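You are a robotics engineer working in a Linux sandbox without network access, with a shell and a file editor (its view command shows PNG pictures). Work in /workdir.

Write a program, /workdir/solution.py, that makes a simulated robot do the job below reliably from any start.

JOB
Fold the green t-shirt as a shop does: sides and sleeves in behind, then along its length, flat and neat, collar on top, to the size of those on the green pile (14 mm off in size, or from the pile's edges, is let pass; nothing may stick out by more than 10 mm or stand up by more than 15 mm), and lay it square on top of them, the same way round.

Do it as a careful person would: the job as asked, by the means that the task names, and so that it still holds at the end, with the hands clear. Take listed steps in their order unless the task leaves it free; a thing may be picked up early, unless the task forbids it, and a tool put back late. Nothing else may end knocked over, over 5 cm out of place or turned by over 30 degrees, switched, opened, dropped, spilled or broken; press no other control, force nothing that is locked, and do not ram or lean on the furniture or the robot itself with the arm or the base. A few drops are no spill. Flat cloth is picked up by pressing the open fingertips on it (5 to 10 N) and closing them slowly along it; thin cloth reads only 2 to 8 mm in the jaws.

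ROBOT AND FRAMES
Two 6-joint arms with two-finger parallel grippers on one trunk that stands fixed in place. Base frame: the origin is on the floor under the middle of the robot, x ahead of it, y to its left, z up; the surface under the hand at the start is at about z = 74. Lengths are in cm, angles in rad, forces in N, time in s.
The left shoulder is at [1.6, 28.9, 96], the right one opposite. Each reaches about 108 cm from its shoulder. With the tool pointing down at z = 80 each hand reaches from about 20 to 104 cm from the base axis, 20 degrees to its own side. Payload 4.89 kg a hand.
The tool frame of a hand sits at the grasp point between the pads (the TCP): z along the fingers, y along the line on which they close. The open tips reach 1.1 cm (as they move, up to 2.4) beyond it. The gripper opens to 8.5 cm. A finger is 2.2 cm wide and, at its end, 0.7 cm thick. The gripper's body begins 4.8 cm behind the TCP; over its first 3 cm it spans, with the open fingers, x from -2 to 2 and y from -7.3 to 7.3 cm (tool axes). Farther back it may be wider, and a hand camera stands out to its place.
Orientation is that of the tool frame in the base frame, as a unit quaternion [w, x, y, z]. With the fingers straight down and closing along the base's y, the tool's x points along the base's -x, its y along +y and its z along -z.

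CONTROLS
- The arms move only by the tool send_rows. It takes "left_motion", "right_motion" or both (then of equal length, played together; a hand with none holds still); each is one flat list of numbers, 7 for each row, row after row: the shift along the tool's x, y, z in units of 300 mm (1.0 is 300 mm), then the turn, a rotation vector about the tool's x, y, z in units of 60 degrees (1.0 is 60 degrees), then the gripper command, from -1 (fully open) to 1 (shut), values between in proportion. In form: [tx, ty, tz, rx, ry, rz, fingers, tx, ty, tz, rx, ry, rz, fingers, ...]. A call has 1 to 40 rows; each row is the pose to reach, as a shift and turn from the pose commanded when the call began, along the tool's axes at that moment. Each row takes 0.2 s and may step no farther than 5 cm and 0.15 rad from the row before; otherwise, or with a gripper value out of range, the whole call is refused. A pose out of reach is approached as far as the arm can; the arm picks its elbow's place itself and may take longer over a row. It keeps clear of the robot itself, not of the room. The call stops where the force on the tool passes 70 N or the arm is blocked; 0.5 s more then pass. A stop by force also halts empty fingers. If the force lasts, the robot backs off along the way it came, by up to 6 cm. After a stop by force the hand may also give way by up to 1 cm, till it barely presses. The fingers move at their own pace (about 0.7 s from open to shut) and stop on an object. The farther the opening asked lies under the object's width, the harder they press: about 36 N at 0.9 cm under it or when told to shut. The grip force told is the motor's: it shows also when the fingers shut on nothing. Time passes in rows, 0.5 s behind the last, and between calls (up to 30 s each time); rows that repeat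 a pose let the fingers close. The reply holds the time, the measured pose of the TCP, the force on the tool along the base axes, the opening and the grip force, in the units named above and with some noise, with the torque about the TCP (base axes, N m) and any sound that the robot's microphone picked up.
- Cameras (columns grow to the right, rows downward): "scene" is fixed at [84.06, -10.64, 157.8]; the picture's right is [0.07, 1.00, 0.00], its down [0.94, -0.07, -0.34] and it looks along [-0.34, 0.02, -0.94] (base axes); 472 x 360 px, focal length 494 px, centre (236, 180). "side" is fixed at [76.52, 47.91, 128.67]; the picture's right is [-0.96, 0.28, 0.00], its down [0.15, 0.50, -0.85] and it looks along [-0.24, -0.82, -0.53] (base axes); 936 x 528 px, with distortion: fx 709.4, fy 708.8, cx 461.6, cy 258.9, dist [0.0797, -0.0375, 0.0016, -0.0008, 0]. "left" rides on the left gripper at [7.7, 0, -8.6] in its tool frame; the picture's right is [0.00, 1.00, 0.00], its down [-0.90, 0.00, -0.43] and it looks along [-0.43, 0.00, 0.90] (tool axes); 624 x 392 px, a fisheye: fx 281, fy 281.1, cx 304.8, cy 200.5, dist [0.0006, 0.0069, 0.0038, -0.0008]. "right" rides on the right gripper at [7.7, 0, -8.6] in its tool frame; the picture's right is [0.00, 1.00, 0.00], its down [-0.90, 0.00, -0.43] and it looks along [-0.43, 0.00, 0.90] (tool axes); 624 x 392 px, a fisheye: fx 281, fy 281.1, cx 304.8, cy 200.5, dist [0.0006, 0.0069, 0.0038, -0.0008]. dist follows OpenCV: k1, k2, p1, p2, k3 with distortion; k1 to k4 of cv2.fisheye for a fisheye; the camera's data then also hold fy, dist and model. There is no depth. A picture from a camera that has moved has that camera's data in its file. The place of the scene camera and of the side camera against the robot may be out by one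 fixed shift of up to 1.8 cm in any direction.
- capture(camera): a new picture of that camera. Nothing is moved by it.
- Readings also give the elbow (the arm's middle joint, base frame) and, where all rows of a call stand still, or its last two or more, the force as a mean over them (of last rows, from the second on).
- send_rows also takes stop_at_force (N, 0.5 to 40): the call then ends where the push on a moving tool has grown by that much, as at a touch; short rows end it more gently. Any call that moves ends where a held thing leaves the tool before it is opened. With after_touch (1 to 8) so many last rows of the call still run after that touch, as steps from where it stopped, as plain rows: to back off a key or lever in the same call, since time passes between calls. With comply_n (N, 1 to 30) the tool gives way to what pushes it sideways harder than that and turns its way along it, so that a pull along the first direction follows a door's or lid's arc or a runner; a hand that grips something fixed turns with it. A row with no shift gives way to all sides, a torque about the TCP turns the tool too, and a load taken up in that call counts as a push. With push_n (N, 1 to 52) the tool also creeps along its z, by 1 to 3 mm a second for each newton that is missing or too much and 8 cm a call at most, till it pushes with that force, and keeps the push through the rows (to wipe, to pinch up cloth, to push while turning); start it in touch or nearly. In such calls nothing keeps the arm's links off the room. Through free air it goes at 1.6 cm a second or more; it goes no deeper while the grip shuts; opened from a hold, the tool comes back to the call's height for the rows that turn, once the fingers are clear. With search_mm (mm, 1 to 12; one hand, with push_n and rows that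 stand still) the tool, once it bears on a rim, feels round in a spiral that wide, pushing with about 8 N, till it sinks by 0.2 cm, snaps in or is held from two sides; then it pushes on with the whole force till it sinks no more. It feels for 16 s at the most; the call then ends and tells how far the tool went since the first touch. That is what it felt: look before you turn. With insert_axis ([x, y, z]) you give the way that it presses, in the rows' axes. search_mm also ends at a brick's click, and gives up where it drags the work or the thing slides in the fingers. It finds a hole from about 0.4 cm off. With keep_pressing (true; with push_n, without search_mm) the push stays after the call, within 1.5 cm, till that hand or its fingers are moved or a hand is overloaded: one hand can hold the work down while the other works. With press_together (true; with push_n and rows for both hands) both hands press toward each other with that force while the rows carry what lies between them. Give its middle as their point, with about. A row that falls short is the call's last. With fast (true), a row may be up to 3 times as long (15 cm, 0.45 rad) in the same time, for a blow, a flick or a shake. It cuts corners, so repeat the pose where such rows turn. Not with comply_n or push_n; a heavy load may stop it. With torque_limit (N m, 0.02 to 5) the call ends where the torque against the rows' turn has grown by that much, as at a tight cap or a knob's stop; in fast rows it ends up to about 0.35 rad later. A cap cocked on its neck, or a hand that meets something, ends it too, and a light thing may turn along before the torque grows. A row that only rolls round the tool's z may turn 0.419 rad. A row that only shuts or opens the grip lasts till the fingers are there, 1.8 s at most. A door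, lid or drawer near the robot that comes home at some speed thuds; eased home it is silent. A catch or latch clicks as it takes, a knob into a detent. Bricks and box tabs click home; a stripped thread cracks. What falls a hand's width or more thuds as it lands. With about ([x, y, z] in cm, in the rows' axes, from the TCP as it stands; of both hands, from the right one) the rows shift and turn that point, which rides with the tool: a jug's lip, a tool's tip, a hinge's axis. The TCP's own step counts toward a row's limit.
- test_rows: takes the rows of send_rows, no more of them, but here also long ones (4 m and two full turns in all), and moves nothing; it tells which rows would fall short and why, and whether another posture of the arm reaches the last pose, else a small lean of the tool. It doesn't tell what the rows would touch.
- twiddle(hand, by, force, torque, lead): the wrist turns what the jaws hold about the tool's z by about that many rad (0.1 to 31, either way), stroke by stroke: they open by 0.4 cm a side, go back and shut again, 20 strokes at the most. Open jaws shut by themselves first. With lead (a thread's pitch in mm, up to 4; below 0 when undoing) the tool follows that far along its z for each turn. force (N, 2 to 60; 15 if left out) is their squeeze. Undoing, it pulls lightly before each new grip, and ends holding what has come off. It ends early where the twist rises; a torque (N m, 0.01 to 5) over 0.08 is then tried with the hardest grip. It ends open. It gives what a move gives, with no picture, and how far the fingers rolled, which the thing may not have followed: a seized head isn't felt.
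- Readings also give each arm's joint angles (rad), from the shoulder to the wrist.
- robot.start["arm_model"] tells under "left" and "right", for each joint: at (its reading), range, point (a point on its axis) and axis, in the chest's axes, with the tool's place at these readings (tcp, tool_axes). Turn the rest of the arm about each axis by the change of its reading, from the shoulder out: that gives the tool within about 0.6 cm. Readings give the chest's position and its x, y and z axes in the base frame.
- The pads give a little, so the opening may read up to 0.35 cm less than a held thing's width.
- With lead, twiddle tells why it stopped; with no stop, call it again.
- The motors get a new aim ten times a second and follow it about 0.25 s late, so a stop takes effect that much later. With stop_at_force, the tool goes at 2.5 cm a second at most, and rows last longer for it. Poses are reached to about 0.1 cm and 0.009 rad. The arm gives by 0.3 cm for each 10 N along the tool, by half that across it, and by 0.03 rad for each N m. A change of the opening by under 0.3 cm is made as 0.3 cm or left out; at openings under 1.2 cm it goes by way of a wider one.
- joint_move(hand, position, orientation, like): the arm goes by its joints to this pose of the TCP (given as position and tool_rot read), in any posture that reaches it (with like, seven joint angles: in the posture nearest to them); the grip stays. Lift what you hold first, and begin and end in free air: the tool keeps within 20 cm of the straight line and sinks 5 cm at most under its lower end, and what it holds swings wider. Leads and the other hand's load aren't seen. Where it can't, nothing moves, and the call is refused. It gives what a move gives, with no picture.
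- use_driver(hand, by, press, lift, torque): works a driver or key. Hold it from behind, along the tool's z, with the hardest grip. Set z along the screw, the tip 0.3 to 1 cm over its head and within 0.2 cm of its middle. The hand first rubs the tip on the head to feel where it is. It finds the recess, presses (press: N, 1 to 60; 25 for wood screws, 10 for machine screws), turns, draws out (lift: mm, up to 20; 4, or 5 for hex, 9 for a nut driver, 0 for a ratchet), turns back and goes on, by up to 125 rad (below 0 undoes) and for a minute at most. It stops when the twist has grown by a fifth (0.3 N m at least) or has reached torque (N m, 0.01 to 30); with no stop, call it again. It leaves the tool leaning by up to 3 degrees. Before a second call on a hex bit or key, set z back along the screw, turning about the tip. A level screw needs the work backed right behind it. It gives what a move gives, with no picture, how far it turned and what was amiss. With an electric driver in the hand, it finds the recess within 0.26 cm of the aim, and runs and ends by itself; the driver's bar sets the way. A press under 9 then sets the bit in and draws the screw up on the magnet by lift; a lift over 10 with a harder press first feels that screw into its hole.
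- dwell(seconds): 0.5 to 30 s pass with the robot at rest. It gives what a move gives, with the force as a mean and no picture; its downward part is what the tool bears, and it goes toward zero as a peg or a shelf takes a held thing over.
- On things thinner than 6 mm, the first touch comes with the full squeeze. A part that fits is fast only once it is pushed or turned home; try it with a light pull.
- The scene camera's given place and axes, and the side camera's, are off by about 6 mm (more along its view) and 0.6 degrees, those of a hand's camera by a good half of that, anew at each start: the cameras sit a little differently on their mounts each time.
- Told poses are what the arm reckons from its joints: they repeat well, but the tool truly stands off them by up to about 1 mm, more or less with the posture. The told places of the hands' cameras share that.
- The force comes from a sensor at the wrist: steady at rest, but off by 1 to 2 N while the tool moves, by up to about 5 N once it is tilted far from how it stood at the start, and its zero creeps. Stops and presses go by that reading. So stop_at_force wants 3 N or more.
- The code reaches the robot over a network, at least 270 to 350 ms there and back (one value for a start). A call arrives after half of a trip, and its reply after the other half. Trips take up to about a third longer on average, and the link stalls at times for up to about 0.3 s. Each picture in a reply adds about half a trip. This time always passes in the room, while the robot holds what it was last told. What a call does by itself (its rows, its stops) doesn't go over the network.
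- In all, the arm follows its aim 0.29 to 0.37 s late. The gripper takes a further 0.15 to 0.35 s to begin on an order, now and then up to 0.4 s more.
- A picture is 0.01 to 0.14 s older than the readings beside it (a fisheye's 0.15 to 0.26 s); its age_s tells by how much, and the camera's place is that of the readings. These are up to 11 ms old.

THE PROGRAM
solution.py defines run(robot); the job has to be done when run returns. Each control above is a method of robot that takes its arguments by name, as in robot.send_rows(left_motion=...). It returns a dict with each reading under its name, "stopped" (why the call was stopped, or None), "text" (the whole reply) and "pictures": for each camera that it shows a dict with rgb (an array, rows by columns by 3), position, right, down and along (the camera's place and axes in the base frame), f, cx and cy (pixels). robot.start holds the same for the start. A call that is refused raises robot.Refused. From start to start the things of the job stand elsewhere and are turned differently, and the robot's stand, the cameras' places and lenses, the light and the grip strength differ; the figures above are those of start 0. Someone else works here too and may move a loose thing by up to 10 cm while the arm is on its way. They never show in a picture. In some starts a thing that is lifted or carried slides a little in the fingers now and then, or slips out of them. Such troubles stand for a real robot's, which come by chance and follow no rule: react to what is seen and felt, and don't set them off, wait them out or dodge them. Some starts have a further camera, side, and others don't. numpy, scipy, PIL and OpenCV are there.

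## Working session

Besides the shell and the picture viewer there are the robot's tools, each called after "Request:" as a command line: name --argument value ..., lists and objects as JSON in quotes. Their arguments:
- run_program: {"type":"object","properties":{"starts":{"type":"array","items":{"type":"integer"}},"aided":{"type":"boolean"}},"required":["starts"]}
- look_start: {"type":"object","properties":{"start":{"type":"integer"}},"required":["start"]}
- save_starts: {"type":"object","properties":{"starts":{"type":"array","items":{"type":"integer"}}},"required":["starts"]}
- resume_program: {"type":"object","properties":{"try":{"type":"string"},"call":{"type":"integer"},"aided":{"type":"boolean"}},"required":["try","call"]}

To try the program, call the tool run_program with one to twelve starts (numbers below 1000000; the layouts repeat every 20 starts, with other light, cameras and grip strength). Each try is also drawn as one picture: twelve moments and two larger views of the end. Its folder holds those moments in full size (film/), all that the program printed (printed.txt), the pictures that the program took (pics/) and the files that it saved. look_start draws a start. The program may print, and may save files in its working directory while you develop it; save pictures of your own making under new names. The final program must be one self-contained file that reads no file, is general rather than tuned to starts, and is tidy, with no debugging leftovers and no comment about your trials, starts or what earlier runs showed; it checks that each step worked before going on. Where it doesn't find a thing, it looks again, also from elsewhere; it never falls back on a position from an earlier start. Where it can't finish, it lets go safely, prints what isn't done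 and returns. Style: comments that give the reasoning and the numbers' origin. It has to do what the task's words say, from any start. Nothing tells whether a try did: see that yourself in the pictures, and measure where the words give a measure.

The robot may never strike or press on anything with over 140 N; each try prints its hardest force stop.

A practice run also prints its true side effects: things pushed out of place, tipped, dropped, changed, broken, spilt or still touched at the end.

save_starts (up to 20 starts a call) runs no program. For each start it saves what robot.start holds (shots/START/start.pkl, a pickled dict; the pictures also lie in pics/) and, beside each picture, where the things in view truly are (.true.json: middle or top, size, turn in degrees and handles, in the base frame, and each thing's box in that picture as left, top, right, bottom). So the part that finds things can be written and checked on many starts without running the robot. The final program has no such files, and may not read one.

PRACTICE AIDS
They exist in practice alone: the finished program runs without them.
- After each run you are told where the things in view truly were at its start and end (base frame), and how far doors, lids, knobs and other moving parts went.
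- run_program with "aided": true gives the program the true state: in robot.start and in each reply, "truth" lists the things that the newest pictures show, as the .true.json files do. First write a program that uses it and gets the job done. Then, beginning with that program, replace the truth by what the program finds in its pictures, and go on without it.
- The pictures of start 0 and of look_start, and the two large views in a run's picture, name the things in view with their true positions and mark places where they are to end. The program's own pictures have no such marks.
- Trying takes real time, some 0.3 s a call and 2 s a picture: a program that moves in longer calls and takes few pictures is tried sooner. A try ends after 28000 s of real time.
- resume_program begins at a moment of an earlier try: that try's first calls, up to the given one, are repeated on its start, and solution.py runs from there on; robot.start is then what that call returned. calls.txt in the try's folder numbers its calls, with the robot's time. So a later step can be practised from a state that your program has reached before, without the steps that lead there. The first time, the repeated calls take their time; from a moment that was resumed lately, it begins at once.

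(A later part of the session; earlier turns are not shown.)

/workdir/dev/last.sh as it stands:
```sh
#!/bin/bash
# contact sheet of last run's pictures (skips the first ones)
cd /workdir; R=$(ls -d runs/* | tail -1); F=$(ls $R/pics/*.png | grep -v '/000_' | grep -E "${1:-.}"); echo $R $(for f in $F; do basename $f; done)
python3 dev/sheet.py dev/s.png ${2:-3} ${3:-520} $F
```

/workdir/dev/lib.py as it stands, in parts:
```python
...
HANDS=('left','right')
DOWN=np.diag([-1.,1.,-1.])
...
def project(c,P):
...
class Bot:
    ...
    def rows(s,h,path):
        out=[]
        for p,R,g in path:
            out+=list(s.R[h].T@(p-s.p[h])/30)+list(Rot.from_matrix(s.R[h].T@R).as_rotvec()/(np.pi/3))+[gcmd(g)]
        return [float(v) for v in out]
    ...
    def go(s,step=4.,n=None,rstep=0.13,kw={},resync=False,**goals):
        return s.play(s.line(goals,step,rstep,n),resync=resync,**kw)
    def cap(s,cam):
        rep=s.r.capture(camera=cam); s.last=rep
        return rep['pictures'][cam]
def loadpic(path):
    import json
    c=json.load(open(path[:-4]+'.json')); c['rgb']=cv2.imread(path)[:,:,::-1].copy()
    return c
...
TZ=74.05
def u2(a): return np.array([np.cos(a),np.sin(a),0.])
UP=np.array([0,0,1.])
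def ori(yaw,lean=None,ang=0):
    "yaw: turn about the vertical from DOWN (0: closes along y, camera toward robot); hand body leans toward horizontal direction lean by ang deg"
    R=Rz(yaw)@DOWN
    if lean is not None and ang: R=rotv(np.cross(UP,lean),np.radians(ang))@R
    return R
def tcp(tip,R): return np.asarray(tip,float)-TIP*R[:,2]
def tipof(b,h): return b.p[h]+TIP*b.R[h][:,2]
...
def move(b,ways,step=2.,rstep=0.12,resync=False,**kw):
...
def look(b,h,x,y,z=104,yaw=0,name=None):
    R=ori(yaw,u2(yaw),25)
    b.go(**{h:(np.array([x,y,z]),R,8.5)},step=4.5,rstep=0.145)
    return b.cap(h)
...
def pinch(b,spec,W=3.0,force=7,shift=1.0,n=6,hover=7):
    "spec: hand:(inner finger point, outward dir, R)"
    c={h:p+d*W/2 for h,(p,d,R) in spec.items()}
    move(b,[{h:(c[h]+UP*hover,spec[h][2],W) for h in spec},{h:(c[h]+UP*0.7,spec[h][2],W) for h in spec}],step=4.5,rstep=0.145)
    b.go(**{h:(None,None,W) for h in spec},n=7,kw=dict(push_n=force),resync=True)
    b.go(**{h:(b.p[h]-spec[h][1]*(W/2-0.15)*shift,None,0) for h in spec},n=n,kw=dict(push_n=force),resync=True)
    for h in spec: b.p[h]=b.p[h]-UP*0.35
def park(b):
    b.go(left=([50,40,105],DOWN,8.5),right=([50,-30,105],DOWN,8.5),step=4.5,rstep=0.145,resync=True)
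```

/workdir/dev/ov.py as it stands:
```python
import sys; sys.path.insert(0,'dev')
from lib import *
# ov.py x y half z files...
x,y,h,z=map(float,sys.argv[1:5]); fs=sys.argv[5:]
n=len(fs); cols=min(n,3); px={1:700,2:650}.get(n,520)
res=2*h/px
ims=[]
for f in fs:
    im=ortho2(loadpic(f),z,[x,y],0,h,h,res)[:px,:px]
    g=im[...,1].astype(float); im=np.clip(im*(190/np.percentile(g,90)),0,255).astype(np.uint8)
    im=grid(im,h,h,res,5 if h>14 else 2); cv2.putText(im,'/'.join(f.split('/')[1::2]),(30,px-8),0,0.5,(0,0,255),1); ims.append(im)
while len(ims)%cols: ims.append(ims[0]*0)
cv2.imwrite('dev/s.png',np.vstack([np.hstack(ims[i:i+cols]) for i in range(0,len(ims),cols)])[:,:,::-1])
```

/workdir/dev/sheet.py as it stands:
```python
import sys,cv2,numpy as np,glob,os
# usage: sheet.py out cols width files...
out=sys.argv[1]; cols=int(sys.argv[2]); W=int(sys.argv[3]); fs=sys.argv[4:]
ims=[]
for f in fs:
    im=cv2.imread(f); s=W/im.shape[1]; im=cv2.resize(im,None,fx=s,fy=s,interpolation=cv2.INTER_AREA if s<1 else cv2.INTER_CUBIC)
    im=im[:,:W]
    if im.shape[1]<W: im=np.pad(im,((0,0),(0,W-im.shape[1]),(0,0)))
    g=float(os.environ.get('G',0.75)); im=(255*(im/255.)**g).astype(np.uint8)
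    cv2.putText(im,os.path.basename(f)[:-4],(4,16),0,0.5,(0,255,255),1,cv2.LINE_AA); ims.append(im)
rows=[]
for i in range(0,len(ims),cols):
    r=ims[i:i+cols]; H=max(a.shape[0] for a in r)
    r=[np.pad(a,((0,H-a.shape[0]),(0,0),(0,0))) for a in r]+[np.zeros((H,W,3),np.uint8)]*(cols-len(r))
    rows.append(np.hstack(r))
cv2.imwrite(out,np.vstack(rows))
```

View /workdir/dev/s.png

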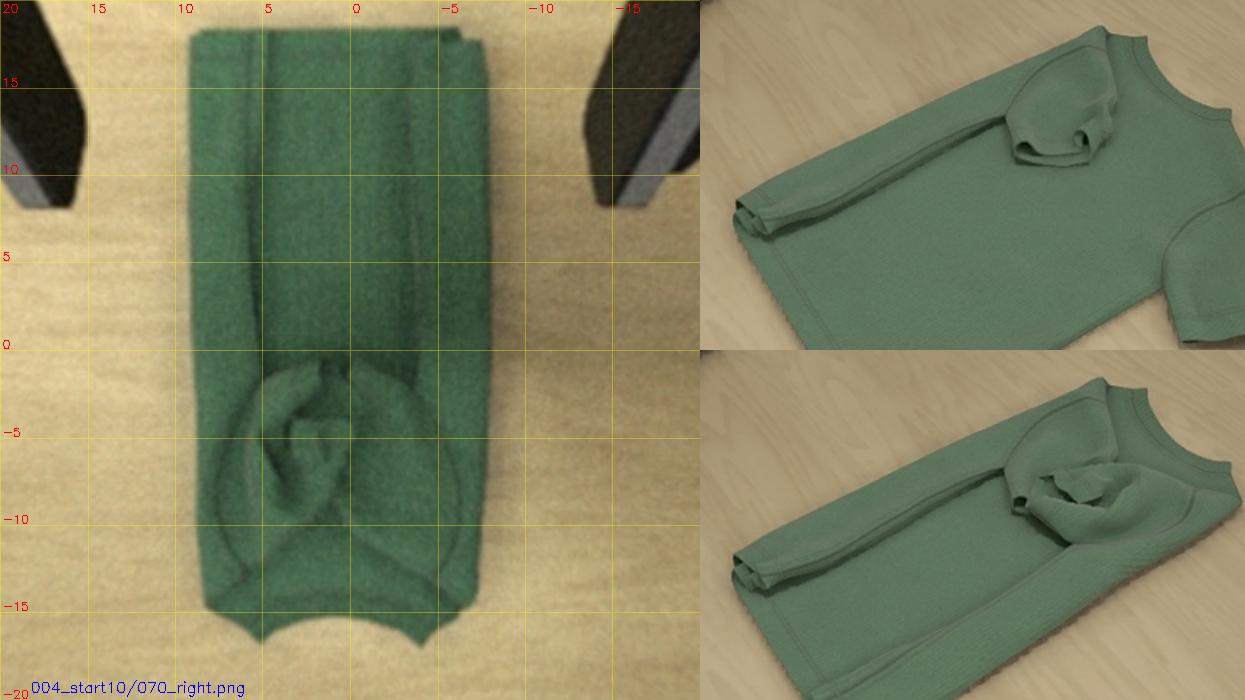

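```bash
cd /workdir; tail -2 runs/004_start10/calls.txt; cat > solution.py <<'E'
import sys,os
sys.path.insert(0,'/workdir/dev')
from lib import *
SG={'left':1,'right':-1}
def test(b,goals):
    rep=b.r.test_rows(**{h+'_motion':b.rows(h,[(tcp(t,R),R,g)]) for h,(t,R,g) in goals.items()})
    return rep['text'][:300]
def run(robot):
    b=Bot(robot)
    park(b)
    move(b,[{h:([68,3.8+SG[h]*14,84],ori(-SG[h]*np.pi/2),3) for h in HANDS}],step=4.5,rstep=0.145)
    for yw in (90,45,0):
      for lean in (0,8,16):
        for sep in (10,12,14):
            print(yw,lean,sep,test(b,{h:([68,3.8+SG[h]*sep/2,76],ori(-SG[h]*np.radians(yw),u2(SG[h]*np.pi/2),lean),3) for h in HANDS}))
E
```

```text
54 95.1 s send_rows
55 95.5 s capture
```

Request:
resume_program --try "runs/004_start10" --call 55 --aided true

```text
start 10: the program ran to its end; ended at 111 s after 29 calls; force stops 0; side effects: none; picture: runs/005_start10/film.png
truly, at the start (base frame, cm): green t-shirt middle [58.3, -1.8, 74.2], its own corners (two of the hem, then the upper outer ends) [[39.4, 10.8, 74.2], [40.7, -16.1, 74.4], [68.0, -22.3, 74.3], [66.0, 19.5, 74.3]], the middle of its top edge [74.3, -1.0, 74.2], 100% lying open; duster middle [61.2, 38.0, 75.8], its own corners [[58.7, 49.2, 74.5], [60.5, 39.5, 74.1], [70.2, 29.5, 74.8], [55.1, 40.9, 74.3]], 25% lying open; folded green t-shirt middle [67.9, -34.1, 77.0], turned -85.0 degrees; folded green t-shirt middle [67.7, -33.6, 75.0], turned -88.0 degrees
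truly, at the end (base frame, cm): green t-shirt middle [51.9, 3.3, 74.7], its own corners (two of the hem, then the upper outer ends) [[69.8, 8.2, 75.1], [68.8, -1.4, 76.1], [45.1, 4.6, 75.5], [46.8, 4.4, 76.8]], the middle of its top edge [36.2, 3.3, 74.2], 60% lying open; duster middle [61.2, 38.0, 75.8], its own corners [[58.7, 49.2, 74.5], [60.5, 39.5, 74.1], [70.2, 29.5, 74.8], [55.1, 40.9, 74.3]], 25% lying open; folded green t-shirt middle [67.9, -34.1, 77.0], turned -85.0 degrees; folded green t-shirt middle [67.7, -33.6, 75.0], turned -88.0 degrees
[99.1|1.5] l p[50.08, 40.03, 104.99] cmd[ 50.  40. 105.] F[0.3, 0.2, 0.4] w8.49 gf0.1 r p[50.02, -29.85, 104.91] cmd[ 50. -30. 105.] F[0.3, 0.0, 0.0] w8.52 gf0.1 
[102.3|1.6] l p[67.98, 17.83, 86.31] cmd[68.   17.8  86.38] F[0.3, -0.2, 0.4] w3.0 gf0.0 r p[67.89, -10.08, 86.2] cmd[ 68.   -10.2   86.38] F[0.2, 0.1, -0.2] w3.0 gf0.0 
90 0 10 every row is in reach
90 0 12 every row is in reach
90 0 14 every row is in reach
90 8 10 every row is in reach
90 8 12 every row is in reach
90 8 14 every row is in reach
90 16 10 every row is in reach
90 16 12 every row is in reach
90 16 14 every row is in reach
45 0 10 every row is in reach
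45 0 12 every row is in reach
45 0 14 every row is in reach
45 8 10 every row is in reach
45 8 12 every row is in reach
45 8 14 every row is in reach
45 16 10 every row is in reach
45 16 12 every row is in reach
45 16 14 every row is in reach
0 0 10 every row is in reach
0 0 12 every row is in reach
0 0 14 every row is in reach
0 8 10 every row is in reach
0 8 12 every row is in reach
0 8 14 every row is in reach
0 16 10 every row is in reach
0 16 12 every row is in reach
0 16 14 every row is in reach
```

```bash
cd /workdir; cat > solution.py <<'E'
import sys,os
sys.path.insert(0,'/workdir/dev')
from lib import *
SG={'left':1,'right':-1}
def run(robot):
    b=Bot(robot)
    park(b)
    Rl=ori(-np.pi/2,u2(np.pi/2),65)
    b.go(left=(np.array([60,22,99.]),Rl,8.5),right=(np.array([60,-12,92.]),DOWN,3),step=4.5,rstep=0.145)
    b.cap('left')
    b.go(right=(np.array([60,-12,92.]),ori(np.pi/2),3),step=4.5,rstep=0.145)
    b.cap('left')
    move(b,[{h:([60,3.8+SG[h]*14,88],ori(-SG[h]*np.pi/2),3) for h in HANDS}],step=4.5,rstep=0.145)
    rep=move(b,[{h:([60,3.8+SG[h]*4.5,88],ori(-SG[h]*np.pi/2),3) for h in HANDS}],step=0.5,stop_at_force=3,resync=True)
    print(rep['text'][-400:])
    b.cap('side')
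    move(b,[{h:([60,3.8+SG[h]*14,88],ori(-SG[h]*np.pi/2),3) for h in HANDS},{h:([60,3.8+SG[h]*14,88],DOWN,3) for h in HANDS}],step=4.5,rstep=0.145)
    rep=move(b,[{h:([60,3.8+SG[h]*4.5,88],DOWN,3) for h in HANDS}],step=0.5,stop_at_force=3,resync=True)
    print(rep['text'][-400:])
    b.cap('side')
E
```

```text
(no output)
```

Request:
resume_program --try "runs/004_start10" --call 55

```text
start 10: the program ran to its end; ended at 123 s after 11 calls; force stops 0; side effects: none; picture: runs/006_start10/film.png
truly, at the start (base frame, cm): green t-shirt middle [58.3, -1.8, 74.2], its own corners (two of the hem, then the upper outer ends) [[39.4, 10.8, 74.2], [40.7, -16.1, 74.4], [68.0, -22.3, 74.3], [66.0, 19.5, 74.3]], the middle of its top edge [74.3, -1.0, 74.2], 100% lying open; duster middle [61.2, 38.0, 75.8], its own corners [[58.7, 49.2, 74.5], [60.5, 39.5, 74.1], [70.2, 29.5, 74.8], [55.1, 40.9, 74.3]], 25% lying open; folded green t-shirt middle [67.9, -34.1, 77.0], turned -85.0 degrees; folded green t-shirt middle [67.7, -33.6, 75.0], turned -88.0 degrees
truly, at the end (base frame, cm): green t-shirt middle [51.9, 3.3, 74.7], its own corners (two of the hem, then the upper outer ends) [[69.8, 8.2, 75.1], [68.8, -1.4, 76.1], [45.1, 4.6, 75.5], [46.8, 4.4, 76.8]], the middle of its top edge [36.2, 3.3, 74.2], 60% lying open; duster middle [61.2, 38.0, 75.8], its own corners [[58.7, 49.2, 74.5], [60.5, 39.5, 74.1], [70.2, 29.5, 74.8], [55.1, 40.9, 74.3]], 25% lying open; folded green t-shirt middle [67.9, -34.1, 77.0], turned -85.0 degrees; folded green t-shirt middle [67.7, -33.6, 75.0], turned -88.0 degrees
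[99.1|1.7] l p[49.97, 39.98, 104.96] cmd[ 50.  40. 105.] F[0.7, 0.0, 0.4] w8.49 gf0.1 r p[50.08, -29.88, 104.8] cmd[ 50. -30. 105.] F[-0.4, 0.6, 0.6] w8.52 gf0.0 
[102.7|1.8] l p[60.1, 22.03, 99.02] cmd[60. 22. 99.] F[-1.0, 2.1, 0.8] w8.49 gf0.0 r p[59.99, -11.96, 92.01] cmd[ 60. -12.  92.] F[-0.9, -0.4, -0.2] w3.0 gf0.0 
[106.3|1.4] r p[59.99, -11.96, 92.02] cmd[ 60. -12.  92.] F[0.1, 0.7, 0.8] w3.0 gf0.1 
[109.3|1.3] l p[60.14, 17.86, 90.41] cmd[60.   17.8  90.38] F[0.2, -0.1, 0.1] w3.03 gf0.1 r p[59.97, -10.25, 90.47] cmd[ 60.   -10.2   90.38] F[-0.3, -0.2, 0.7] w3.0 gf0.2 
[114.1|2.3] l p[60.14, 9.13, 90.36] cmd[60.    8.3  90.38] F[0.6, 0.3, -0.1] w3.03 gf0.1 r p[60.0, -1.4, 90.41] cmd[60.   -0.7  90.38] F[-0.2, 0.1, 0.4] w3.0 gf0.1 stopped in row 19 (left hand): the force on the tool changed by as much as was asked (hand on the other arm); the commanded pose now lies on the row's line, as far along as the tool got
allow a turn about the tool's z of: [1.745, -4.189]
right joints allow a turn about the tool's z of: [4.189, -1.92]
chest position: [0.01, 0.0, 96.02]
chest axes: [[1.0, 0.0, 0.0], [0.0, 1.0, 0.0], [0.0, 0.0, 1.0]]
stopped in row 19 (left hand): the force on the tool changed by as much as was asked (hand on the other arm); the commanded pose now lies on the row's line, as far along as the tool got
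[118.1|1.8] l p[59.99, 17.83, 90.41] cmd[60.   17.8  90.38] F[0.5, -0.1, 0.0] w3.03 gf0.1 r p[60.01, -10.18, 90.41] cmd[ 60.   -10.2   90.38] F[0.9, 0.2, 0.4] w3.0 gf0.2 
[122.4|2.2] l p[60.01, 10.31, 90.36] cmd[60.    8.3  90.38] F[0.6, 0.4, -0.1] w3.03 gf0.1 r p[60.03, -2.74, 90.39] cmd[60.   -0.7  90.38] F[0.7, 0.4, 0.0] w3.0 gf0.1 stopped in row 17 (left hand): the force on the tool changed by as much as was asked (hand on the other arm); the commanded pose now lies on the row's line, as far along as the tool got
turn about the tool's z of: [3.316, -2.618]
right joints allow a turn about the tool's z of: [2.618, -3.491]
chest position: [0.02, 0.0, 96.02]
chest axes: [[1.0, 0.0, -0.0001], [0.0, 1.0, 0.0], [0.0001, 0.0, 1.0]]
stopped in row 17 (left hand): the force on the tool changed by as much as was asked (hand on the other arm); the commanded pose now lies on the row's line, as far along as the tool got
```

```bash
cd /workdir; cat > dev/g.py <<'E'
import sys,glob; sys.path.insert(0,'dev')
from lib import *
R=sorted(glob.glob('runs/*'))[-1]
fs=[f for f in sorted(glob.glob(R+'/pics/*_left.png')) if '/000_' not in f][-2:]
ims=[]
for f in fs:
    c=loadpic(f); res=0.06
    Z,X=np.meshgrid(np.arange(26,-10,-res),np.arange(18,-18,-res),indexing='ij')
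    uv=project(c,np.stack([60+X,np.full_like(X,-12),102+Z-0],-1)-[0,0,2]).astype(np.float32)
    im=cv2.remap(c['rgb'],uv[...,0],uv[...,1],cv2.INTER_CUBIC); im=(255*(im/255)**0.45).astype(np.uint8)
    for v in range(-20,36,2):
        r=int((34-v)/res); cc=int((18-v)/res)
        im[r:r+1,::3]=(255,255,0) if 0<=r<600 else 0; 
        if 0<=cc<600: im[::3,cc]=(255,255,0); cv2.putText(im,str(v),(cc,10),0,0.35,(255,0,0))
        cv2.putText(im,str(v),(0,r),0,0.35,(255,0,0))
    ims.append(im)
cv2.imwrite('dev/s.png',np.hstack(ims)[:,:,::-1])
E
python3 dev/g.py
```

```text
(no output)
```

View /workdir/dev/s.png

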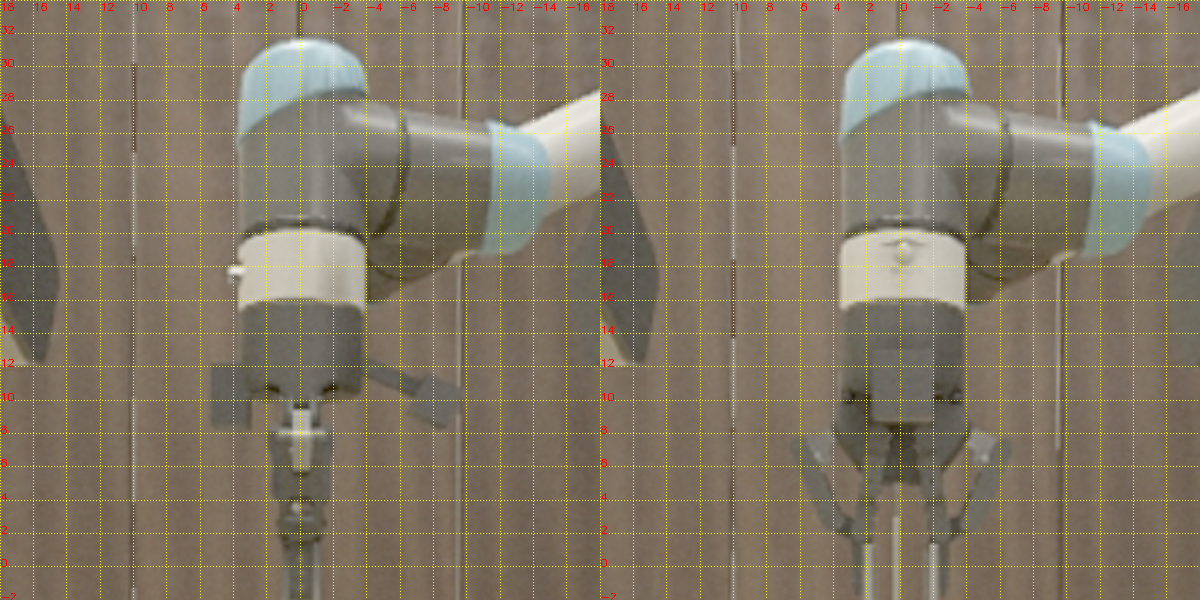

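```bash
cd /workdir
cat > solution.py <<'E'
import sys,os
sys.path.insert(0,'/workdir/dev')
from lib import *
SG={'left':1,'right':-1}
def run(robot):
    b=Bot(robot)
    park(b)
    yc=3.7; ex=u2(0)
    R={h:ori(-SG[h]*np.pi/2) for h in HANDS}
    xm=67.3;E=52.7
    pinch(b,{h:(np.array([xm,yc+SG[h]*6,TZ+0.8]),ex,R[h]) for h in HANDS},W=2.8,shift=0.0)
    b.cap('left');b.cap('right')
    ways=[]
    for a in np.linspace(0,1,9)[1:]:
        d=xm-E-0.6
        ways.append({h:(np.array([E+0.6+d*np.cos(a*np.pi),yc+SG[h]*6,TZ+0.4+1.3*a+0.8*d*np.sin(a*np.pi)]),ori(-SG[h]*np.pi/2,-ex,45*max(0,(a-0.3)/0.7)),0) for h in HANDS})
    move(b,ways[:4],step=2); b.cap('side')
    move(b,ways[4:],step=2); b.cap('side')
    w=ways[-1]
    move(b,[{h:(t+UP*0.4,Q,2.0) for h,(t,Q,g) in w.items()},{'n':2,**{h:(t+UP*0.4,Q,2.0) for h,(t,Q,g) in w.items()}},{h:(t-ex*3+UP*3,Q,2.0) for h,(t,Q,g) in w.items()},{h:(t-ex*3+UP*12,R[h],2.0) for h,(t,Q,g) in w.items()}],resync=True)
    park(b);b.cap('side')
    look(b,'right',47,3,92)
E
```

```text
(no output)
```

Request:
resume_program --try "runs/004_start10" --call 55

```text
start 10: the program ran to its end; ended at 134 s after 15 calls; force stops 0; side effects: none; picture: runs/007_start10/film.png
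truly, at the start (base frame, cm): green t-shirt middle [58.3, -1.8, 74.2], its own corners (two of the hem, then the upper outer ends) [[39.4, 10.8, 74.2], [40.7, -16.1, 74.4], [68.0, -22.3, 74.3], [66.0, 19.5, 74.3]], the middle of its top edge [74.3, -1.0, 74.2], 100% lying open; duster middle [61.2, 38.0, 75.8], its own corners [[58.7, 49.2, 74.5], [60.5, 39.5, 74.1], [70.2, 29.5, 74.8], [55.1, 40.9, 74.3]], 25% lying open; folded green t-shirt middle [67.9, -34.1, 77.0], turned -85.0 degrees; folded green t-shirt middle [67.7, -33.6, 75.0], turned -88.0 degrees
truly, at the end (base frame, cm): green t-shirt middle [46.1, 3.6, 75.3], its own corners (two of the hem, then the upper outer ends) [[37.4, 9.0, 74.9], [37.9, -1.5, 74.8], [46.1, 4.8, 75.4], [47.8, 4.4, 76.5]], the middle of its top edge [37.3, 3.4, 74.2], 29% lying open; duster middle [61.2, 38.0, 75.8], its own corners [[58.7, 49.2, 74.5], [60.5, 39.5, 74.1], [70.2, 29.5, 74.8], [55.1, 40.9, 74.3]], 25% lying open
[99.1|1.8] l p[49.97, 39.98, 104.96] cmd[ 50.  40. 105.] F[0.7, 0.0, 0.4] w8.49 gf0.1 r p[50.08, -29.88, 104.8] cmd[ 50. -30. 105.] F[-0.4, 0.6, 0.6] w8.52 gf0.0 
[102.7|2.7] l p[68.81, 9.76, 77.94] cmd[68.7   9.7  77.93] F[0.2, 0.2, 0.7] w2.85 gf0.0 r p[68.72, -2.32, 77.96] cmd[68.7  -2.3  77.93] F[-1.3, 0.0, 0.0] w2.79 gf0.0 
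[105.0|7.2] l p[68.82, 9.77, 76.72] cmd[68.7   9.7  77.93] F[-0.3, -1.0, 6.5] w2.85 gf0.8 r p[68.71, -2.34, 76.82] cmd[68.7  -2.3  77.93] F[0.1, -0.2, 4.7] w2.85 gf0.1 
[114.1|40.8] l p[68.82, 9.73, 76.76] cmd[68.82  9.77 76.72] F[-1.3, 0.2, 8.1] w0.39 gf9.0 r p[68.7, -2.25, 76.85] cmd[68.71 -2.34 76.82] F[-1.0, -0.2, 6.7] w0.36 gf29.2 
[118.5|12.8] l p[52.73, 9.87, 88.63] cmd[52.77  9.7  88.62] F[0.4, -0.2, -0.9] w0.36 gf9.0 r p[52.73, -2.34, 88.64] cmd[52.77 -2.3  88.62] F[0.6, 0.1, 0.4] w0.36 gf29.2 
[122.3|12.1] l p[37.56, 9.87, 77.45] cmd[37.62  9.7  77.43] F[0.9, -1.0, -0.5] w0.36 gf8.5 r p[37.56, -2.4, 77.48] cmd[37.62 -2.3  77.43] F[1.4, 0.5, 1.6] w0.36 gf29.0 
[126.3|9.8] l p[36.3, 9.86, 90.11] cmd[36.3   9.7  90.13] F[0.8, -0.5, -0.2] w1.95 gf0.1 r p[36.29, -2.32, 90.15] cmd[36.3  -2.3  90.13] F[0.4, -0.2, -0.4] w2.04 gf0.0 
[129.4|1.5] l p[49.99, 40.02, 105.13] cmd[ 50.  40. 105.] F[0.1, -0.7, -0.5] w8.49 gf0.1 r p[50.13, -29.94, 105.09] cmd[ 50. -30. 105.] F[-0.4, 0.2, -0.4] w8.52 gf0.1 
[133.3|1.6] r p[47.06, 2.94, 91.86] cmd[47.  3. 92.] F[-1.6, 0.3, 0.1] w8.52 gf0.0
```

```bash
cd /workdir; dev/last.sh . ; tail -1 runs/007*/calls.txt
```

```text
runs/007_start10 072_right.png 079_left.png 080_right.png 082_side.png 085_side.png 089_side.png 091_right.png
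70 133.6 s capture
```

View /workdir/dev/s.png

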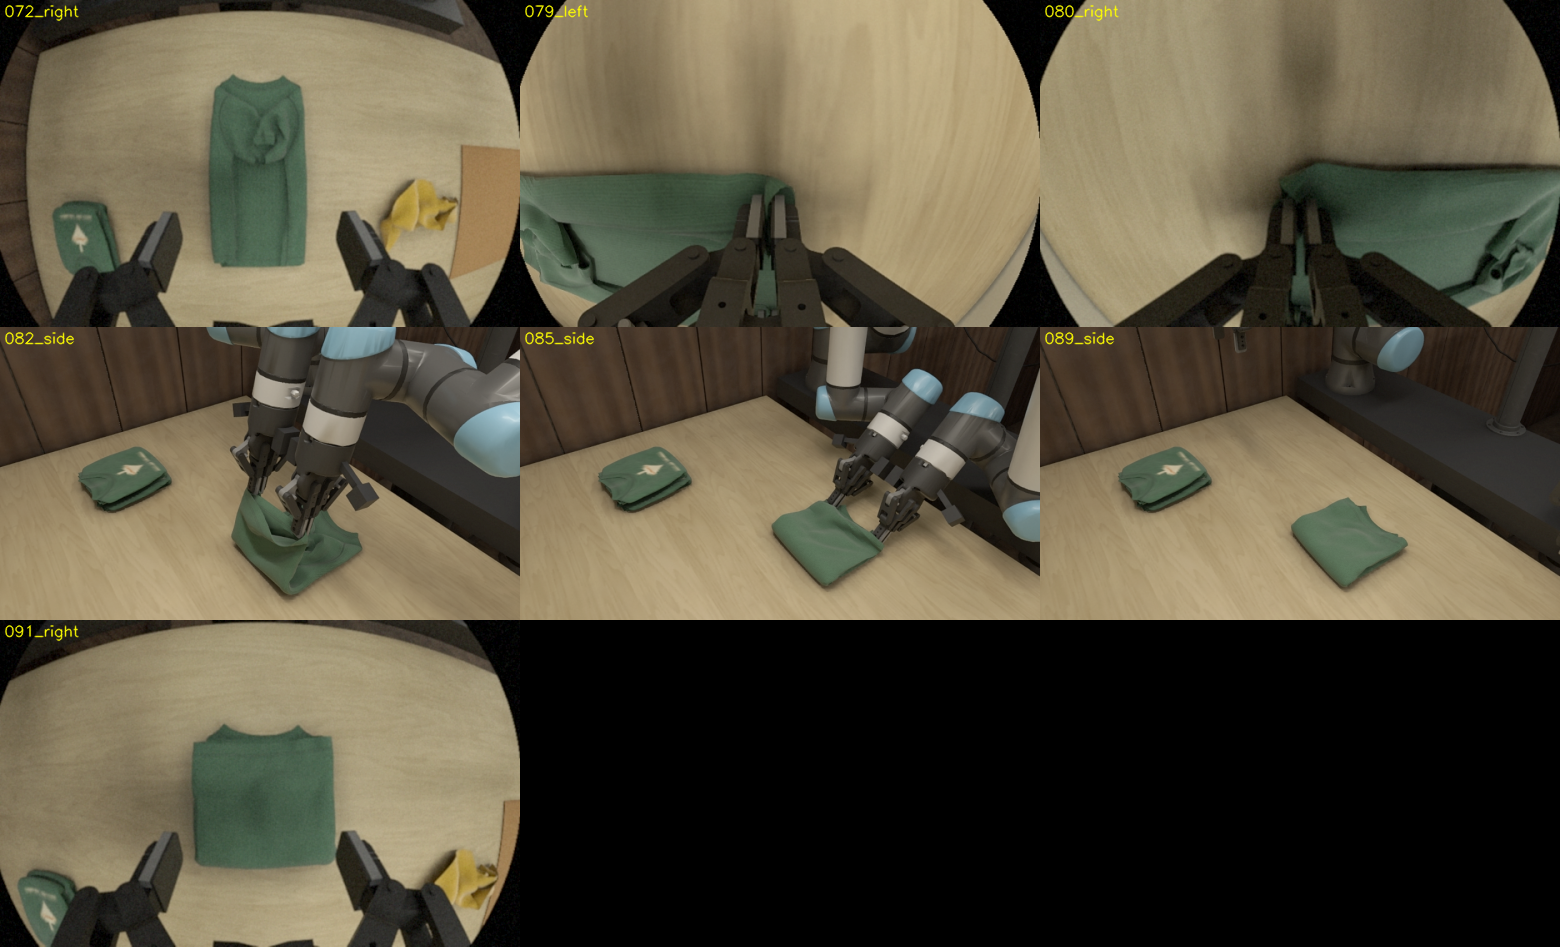

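```bash
cd /workdir; python3 dev/ov.py 45 3.7 12 75.0 runs/007_start10/pics/091_right.png
cat > solution.py <<'E'
import sys,os
sys.path.insert(0,'/workdir/dev')
from lib import *
SG={'left':1,'right':-1}
def run(robot):
    b=Bot(robot)
    ex=u2(0); E=np.array([54.2,3.8,TZ]); L=45; W=4.5
    R=ori(np.pi/2,ex,L)
    yy=-ex*np.cos(np.radians(L))+UP*np.sin(np.radians(L))
    tipat=lambda low,W: low+yy*(W/2+0.7)
    b.go(right=(np.array([55,-10,100.]),ori(np.pi/2),W),left=(np.array([54,24,84.]),ori(-np.pi/2,u2(np.pi/2),30),8.5),step=4.5,rstep=0.145)
    move(b,[{'right':(tipat(E+ex*2+UP*6,W),R,W)},{'right':(tipat(E+ex*2+UP*0.6,W),R,W)}],step=4.5,rstep=0.145)
    move(b,[{'right':(tipat(E+ex*2-UP*1,W),R,W)}],step=0.2,stop_at_force=3,resync=True)
    b.cap('left')
    low=tipof(b,'right')-yy*(W/2+0.7); print(low)
    low=low-ex*2.8+UP*0.05
    move(b,[{'right':(tipat(low,W),R,W)}],step=0.4)
    b.cap('left');b.cap('right')
    move(b,[{'right':(tipat(low,0.3),R,0),'n':8}])
    b.cap('left');b.cap('right')
    p=tipof(b,'right')
    move(b,[{'right':(p+[-2,0,6],ori(np.pi/2,ex,25),0)},{'right':(p+[-8,0,16],ori(np.pi/2),0)},{'right':(p+[-10,0,25],ori(np.pi/2),0)}])
    b.cap('side');b.cap('left')
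    C=np.array([67.9,-34.1,78.]); a=np.radians(5); d=u2(a)
    R0=ori(np.pi/2+a); R1=ori(np.pi/2+a,-d,50)
    move(b,[{'right':(C+d*8+UP*19,R0,0)},{'n':3,'right':(C+d*8+UP*19,R0,0)}],step=3)
    b.cap('side')
    b.go(left=(np.array([64,-8,88.]),ori(-np.pi/2,u2(np.pi/2),30),8.5),step=4.5)
    move(b,[{'right':(C+d*6+UP*15.5,R0,0)},{'right':(C-d*2+UP*8,ori(np.pi/2+a,-d,25),0)}])
    b.cap('left')
    move(b,[{'right':(C-d*8+UP*1.0,R1,0)}])
    b.cap('left')
    move(b,[{'right':(C-d*8+UP*1.0,R1,2.5)},{'n':2,'right':(C-d*8+UP*1.0,R1,2.5)},{'right':(C-d*12+UP*2.5,R1,2.5)},{'right':(C-d*14+UP*12,R1,2.5)}])
    b.cap('left')
    park(b);b.cap('side')
    look(b,'right',68,-34,96)
E
```

```text
(no output)
```

View /workdir/dev/s.png

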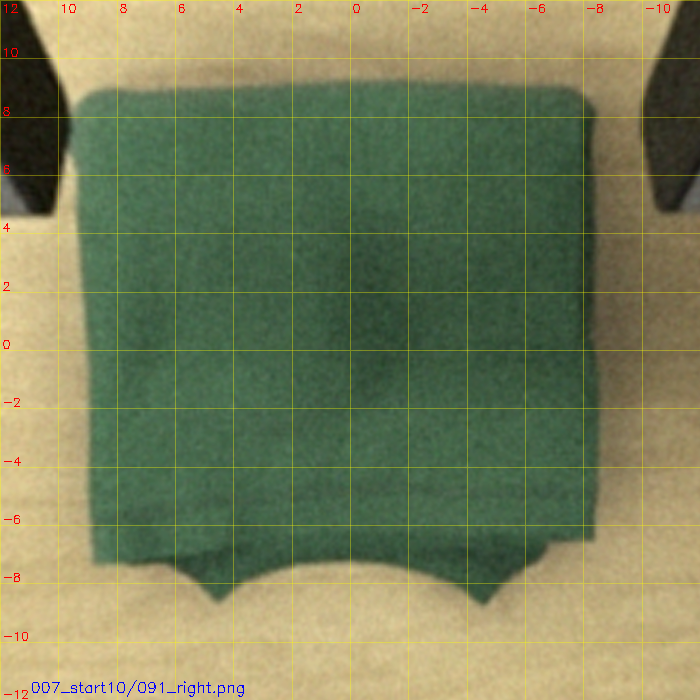

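Request:
resume_program --try "runs/007_start10" --call 70

```text
start 10: the program ran to its end; ended at 184 s after 26 calls; force stops 0; side effects: none; picture: runs/008_start10/film.png
truly, at the start (base frame, cm): green t-shirt middle [58.3, -1.8, 74.2], its own corners (two of the hem, then the upper outer ends) [[39.4, 10.8, 74.2], [40.7, -16.1, 74.4], [68.0, -22.3, 74.3], [66.0, 19.5, 74.3]], the middle of its top edge [74.3, -1.0, 74.2], 100% lying open; duster middle [61.2, 38.0, 75.8], its own corners [[58.7, 49.2, 74.5], [60.5, 39.5, 74.1], [70.2, 29.5, 74.8], [55.1, 40.9, 74.3]], 25% lying open; folded green t-shirt middle [67.9, -34.1, 77.0], turned -85.0 degrees; folded green t-shirt middle [67.7, -33.6, 75.0], turned -88.0 degrees
truly, at the end (base frame, cm): green t-shirt middle [65.9, -34.9, 79.6], its own corners (two of the hem, then the upper outer ends) [[69.2, -29.3, 78.2], [71.0, -43.1, 74.7], [67.2, -32.8, 80.7], [65.3, -33.1, 78.6]], the middle of its top edge [73.9, -35.1, 78.4], 29% lying open; folded green t-shirt middle [67.9, -34.1, 77.0], turned -85.0 degrees; folded green t-shirt middle [67.7, -33.6, 75.0], turned -88.0 degrees; duster middle [61.2, 38.0, 75.8], its own corners [[58.7, 49.2, 74.5], [60.5, 39.5, 74.1], [70.2, 29.5, 74.8], [55.1, 40.9, 74.3]], 25% lying open
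[137.5|1.9] r p[54.96, -10.12, 99.94] cmd[ 55. -10. 100.] F[-0.8, 0.6, 0.0] w4.56 gf0.1 l p[54.12, 23.94, 84.04] cmd[54. 24. 84.] F[-0.1, 1.2, 0.6] w8.49 gf0.1 
[140.0|1.3] r p[55.78, 3.73, 78.38] cmd[55.8   3.8  78.42] F[-1.1, 0.2, -0.8] w4.56 gf0.0 
[142.2|1.9] r p[55.81, 3.68, 77.52] cmd[55.8   3.8  76.82] F[-1.4, 0.2, 0.6] w4.56 gf0.1 stopped in row 7 (right hand): the force on the tool changed by as much as was asked; the commanded pose now lies on the row's line, as far along as the tool got
[56.21077169  3.68       73.75340313]
[145.3|6.0] r p[52.97, 3.7, 77.53] cmd[53.01  3.68 77.57] F[-1.0, 0.0, -0.6] w4.56 gf0.1 
[149.5|11.3] r p[54.42, 3.74, 76.27] cmd[54.49  3.68 76.09] F[-3.3, 0.3, 5.5] w0.51 gf5.0 
[155.4|18.0] r p[42.77, 3.71, 101.73] cmd[ 42.81   3.68 101.78] F[-0.4, 0.1, -0.6] w0.48 gf4.3 
[161.3|15.4] r p[75.76, -33.38, 99.27] cmd[ 75.87 -33.4   99.38] F[-0.8, -0.4, 0.4] w0.48 gf4.4 
[165.2|10.1] l p[64.01, -7.98, 88.23] cmd[64. -8. 88.] F[0.0, 1.0, 0.2] w8.49 gf0.1 
[167.9|10.2] r p[64.87, -34.31, 88.06] cmd[ 64.91 -34.36  88.16] F[1.0, -0.2, 0.7] w0.48 gf5.0 
[170.8|11.2] r p[58.07, -34.85, 80.48] cmd[ 58.11 -34.96  80.53] F[1.4, 0.2, 2.3] w0.51 gf4.1 
[175.0|9.0] r p[52.01, -35.42, 91.39] cmd[ 52.14 -35.48  91.53] F[1.6, 0.4, 0.8] w2.52 gf0.0 
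[179.9|2.4] l p[50.0, 39.98, 104.94] cmd[ 50.  40. 105.] F[0.5, 0.0, -0.2] w8.49 gf0.1 r p[49.89, -29.91, 104.84] cmd[ 50. -30. 105.] F[0.0, 0.2, -0.4] w8.52 gf0.2 
[183.2|1.4] r p[67.95, -34.05, 96.12] cmd[ 68. -34.  96.] F[-1.3, 0.5, -0.9] w8.52 gf0.1
```

```bash
cd /workdir; dev/last.sh . 4 400; tail -1 runs/008*/calls.txt
```

```text
runs/008_start10 092_right.png 097_left.png 100_left.png 101_right.png 103_left.png 104_right.png 107_side.png 108_left.png 110_side.png 114_left.png 116_left.png 119_left.png 121_side.png 123_right.png
96 183.5 s capture
```

View /workdir/dev/s.png

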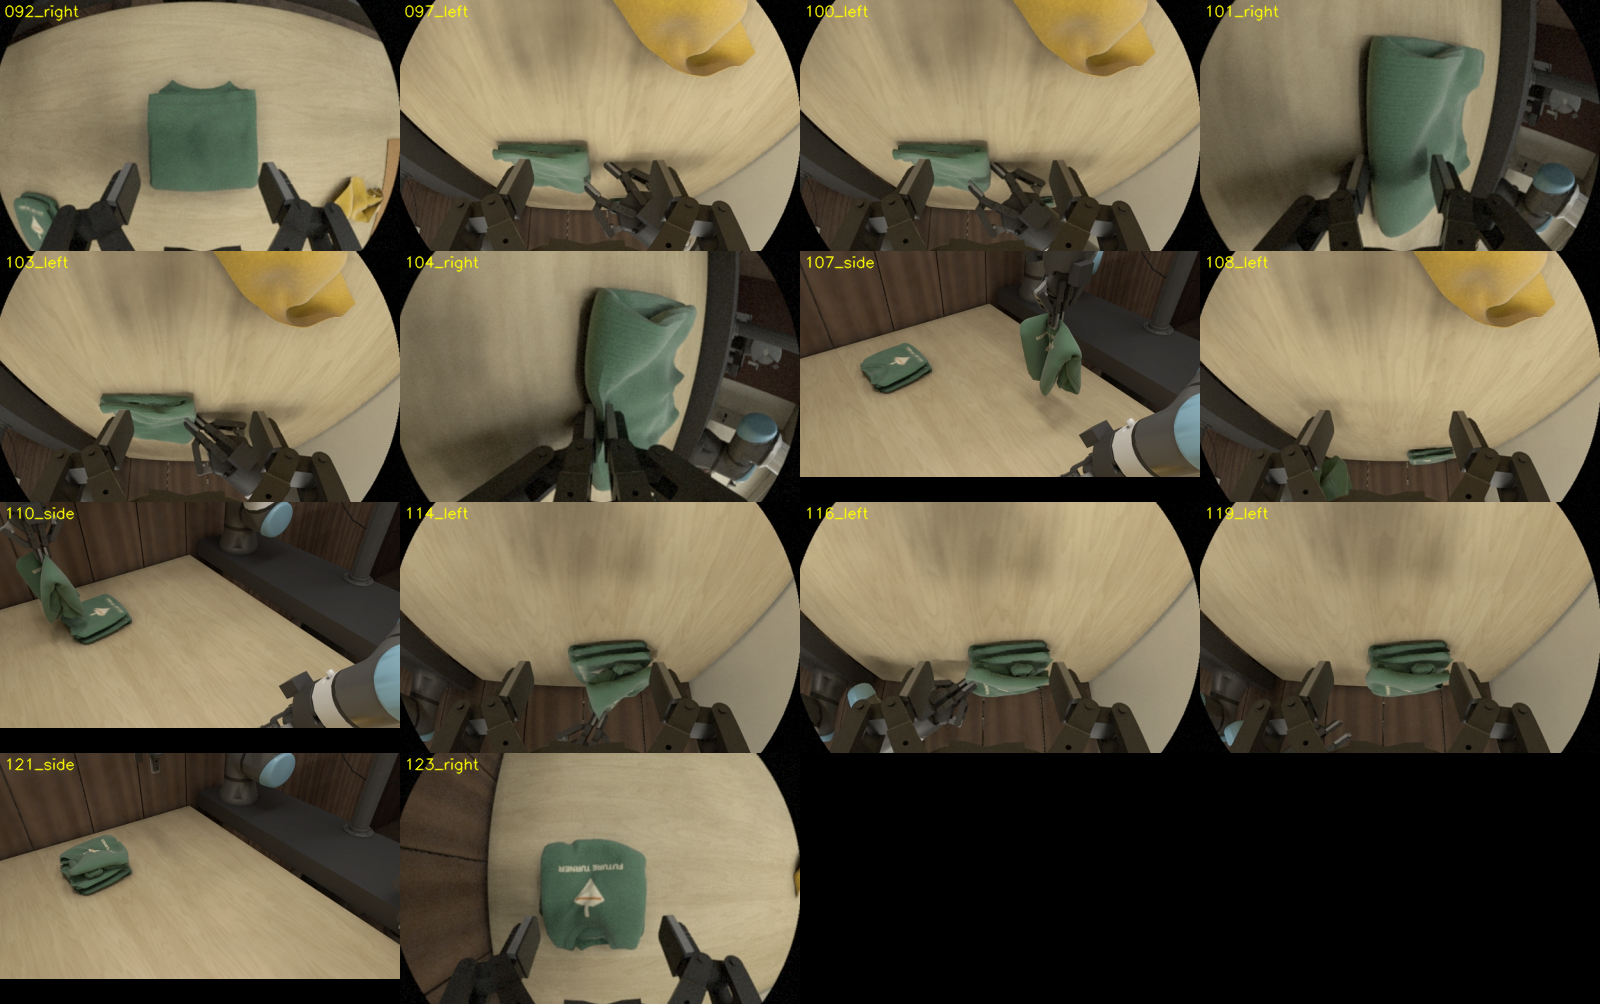

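```bash
cd /workdir; cat > dev/crop.py <<'E'
import sys,cv2,numpy as np
# crop.py cols size  file:x,y,half[,flip] ...
cols=int(sys.argv[1]); S=int(sys.argv[2]); ims=[]
for a in sys.argv[3:]:
    f,r=a.split(':'); r=list(map(int,r.split(','))); x,y,h=r[:3]
    im=np.pad(cv2.imread(f),((h,h),(h,h),(0,0)))[y:y+2*h,x:x+2*h]
    im=cv2.resize(im,(S,S),interpolation=cv2.INTER_CUBIC)
    if len(r)>3: im=im[::-1,::-1]
    im=(255*(im/255)**0.6).astype(np.uint8).copy(); cv2.putText(im,f.split('/')[-1],(4,14),0,0.45,(0,255,255)); ims.append(im)
while len(ims)%cols: ims.append(ims[0]*0)
cv2.imwrite('dev/s.png',np.vstack([np.hstack(ims[i:i+cols]) for i in range(0,len(ims),cols)]))
E
R=runs/008_start10/pics; python3 dev/crop.py 3 430 $R/107_side.png:590,240,130 $R/110_side.png:130,220,130 $R/114_left.png:330,280,90,1 $R/116_left.png:320,270,90,1 $R/121_side.png:220,265,100 $R/123_right.png:300,220,110,1
```

```text
(no output)
```

View /workdir/dev/s.png

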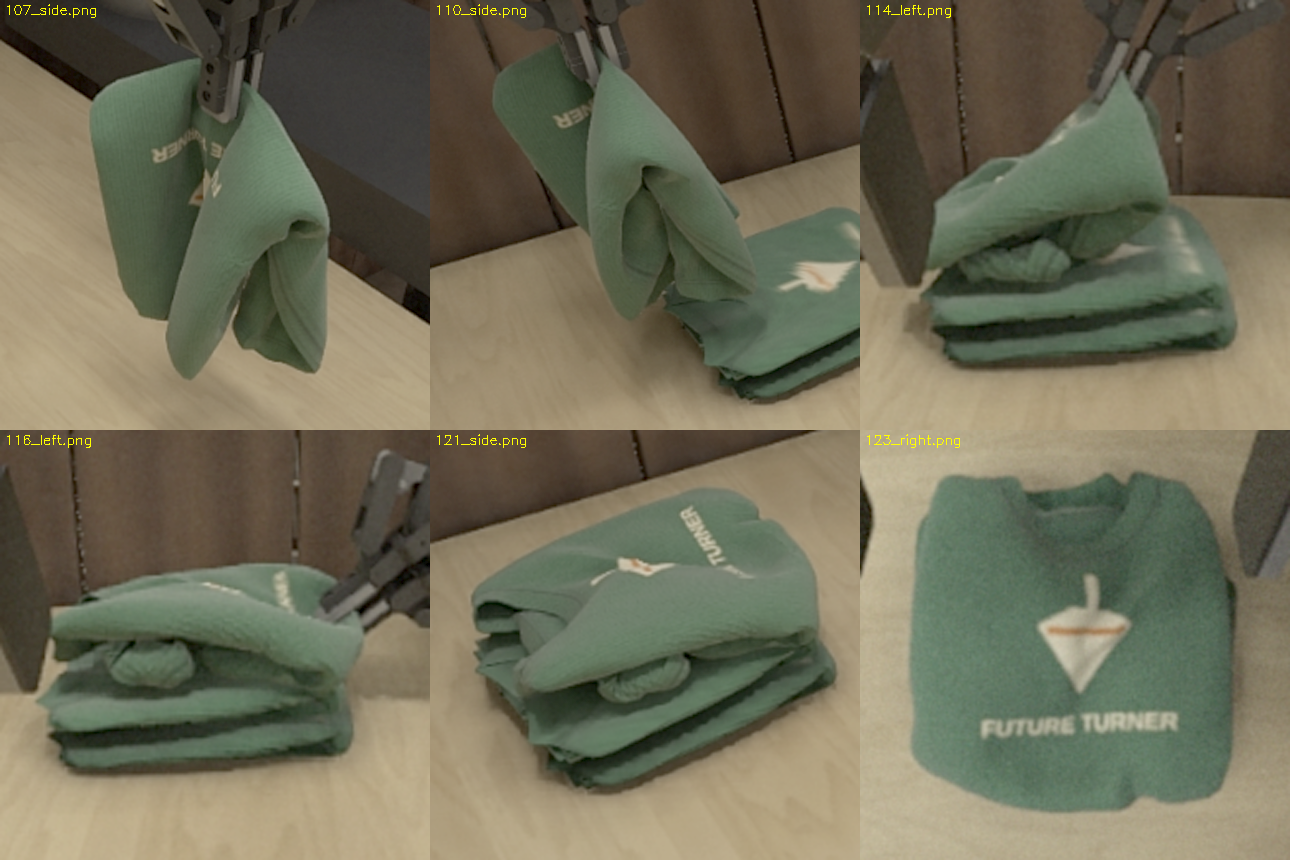

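```bash
cd /workdir
cat > solution.py <<'E'
import sys,os
sys.path.insert(0,'/workdir/dev')
from lib import *
SG={'left':1,'right':-1}
def run(robot):
    b=Bot(robot)
    ex=u2(0); R=ori(np.pi/2)
    b.go(right=(np.array([42,-2,95.]),R,3.5),left=(np.array([44,26,88.]),ori(-np.pi/2,u2(np.pi/2),55),8.5),step=4.5,rstep=0.145)
    pinch(b,{'right':(np.array([40.9,3.9,TZ+0.8]),-ex,R)},W=3.5,shift=0.02)
    b.cap('left');b.cap('right')
    p=tipof(b,'right')
    move(b,[{'right':(p+[2,0,6],R,0)},{'right':(p+[10,0,15],R,0)},{'right':(p+[14,0,23],R,0)}])
    b.cap('side');b.cap('left')
    C=np.array([67.9,-34.1,78.]); a=np.radians(5); d=u2(a)
    R0=ori(np.pi/2+a); R1=ori(np.pi/2+a,d,35)
    move(b,[{'right':(C-d*8+UP*18,R0,0)},{'n':3,'right':(C-d*8+UP*18,R0,0)}],step=3)
    b.cap('side')
    b.go(left=(np.array([64,-14,84.]),ori(-np.pi/2,u2(np.pi/2),55),8.5),step=4.5)
    b.cap('left')
    move(b,[{'right':(C-d*7+UP*15,R0,0)},{'right':(C+d*0+UP*9,ori(np.pi/2+a,d,20),0)}])
    b.cap('left')
    move(b,[{'right':(C+d*5+UP*1.0,R1,0)}])
    b.cap('left')
    move(b,[{'right':(C+d*5+UP*1.3,R1,2.)},{'n':2,'right':(C+d*5+UP*1.3,R1,2.)},{'right':(C+d*8+UP*4,R1,2.)},{'right':(C+d*6+UP*12,R0,2.)}])
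    b.cap('left')
    park(b);b.cap('side')
    look(b,'right',68,-34,96)
E
```

```text
(no output)
```

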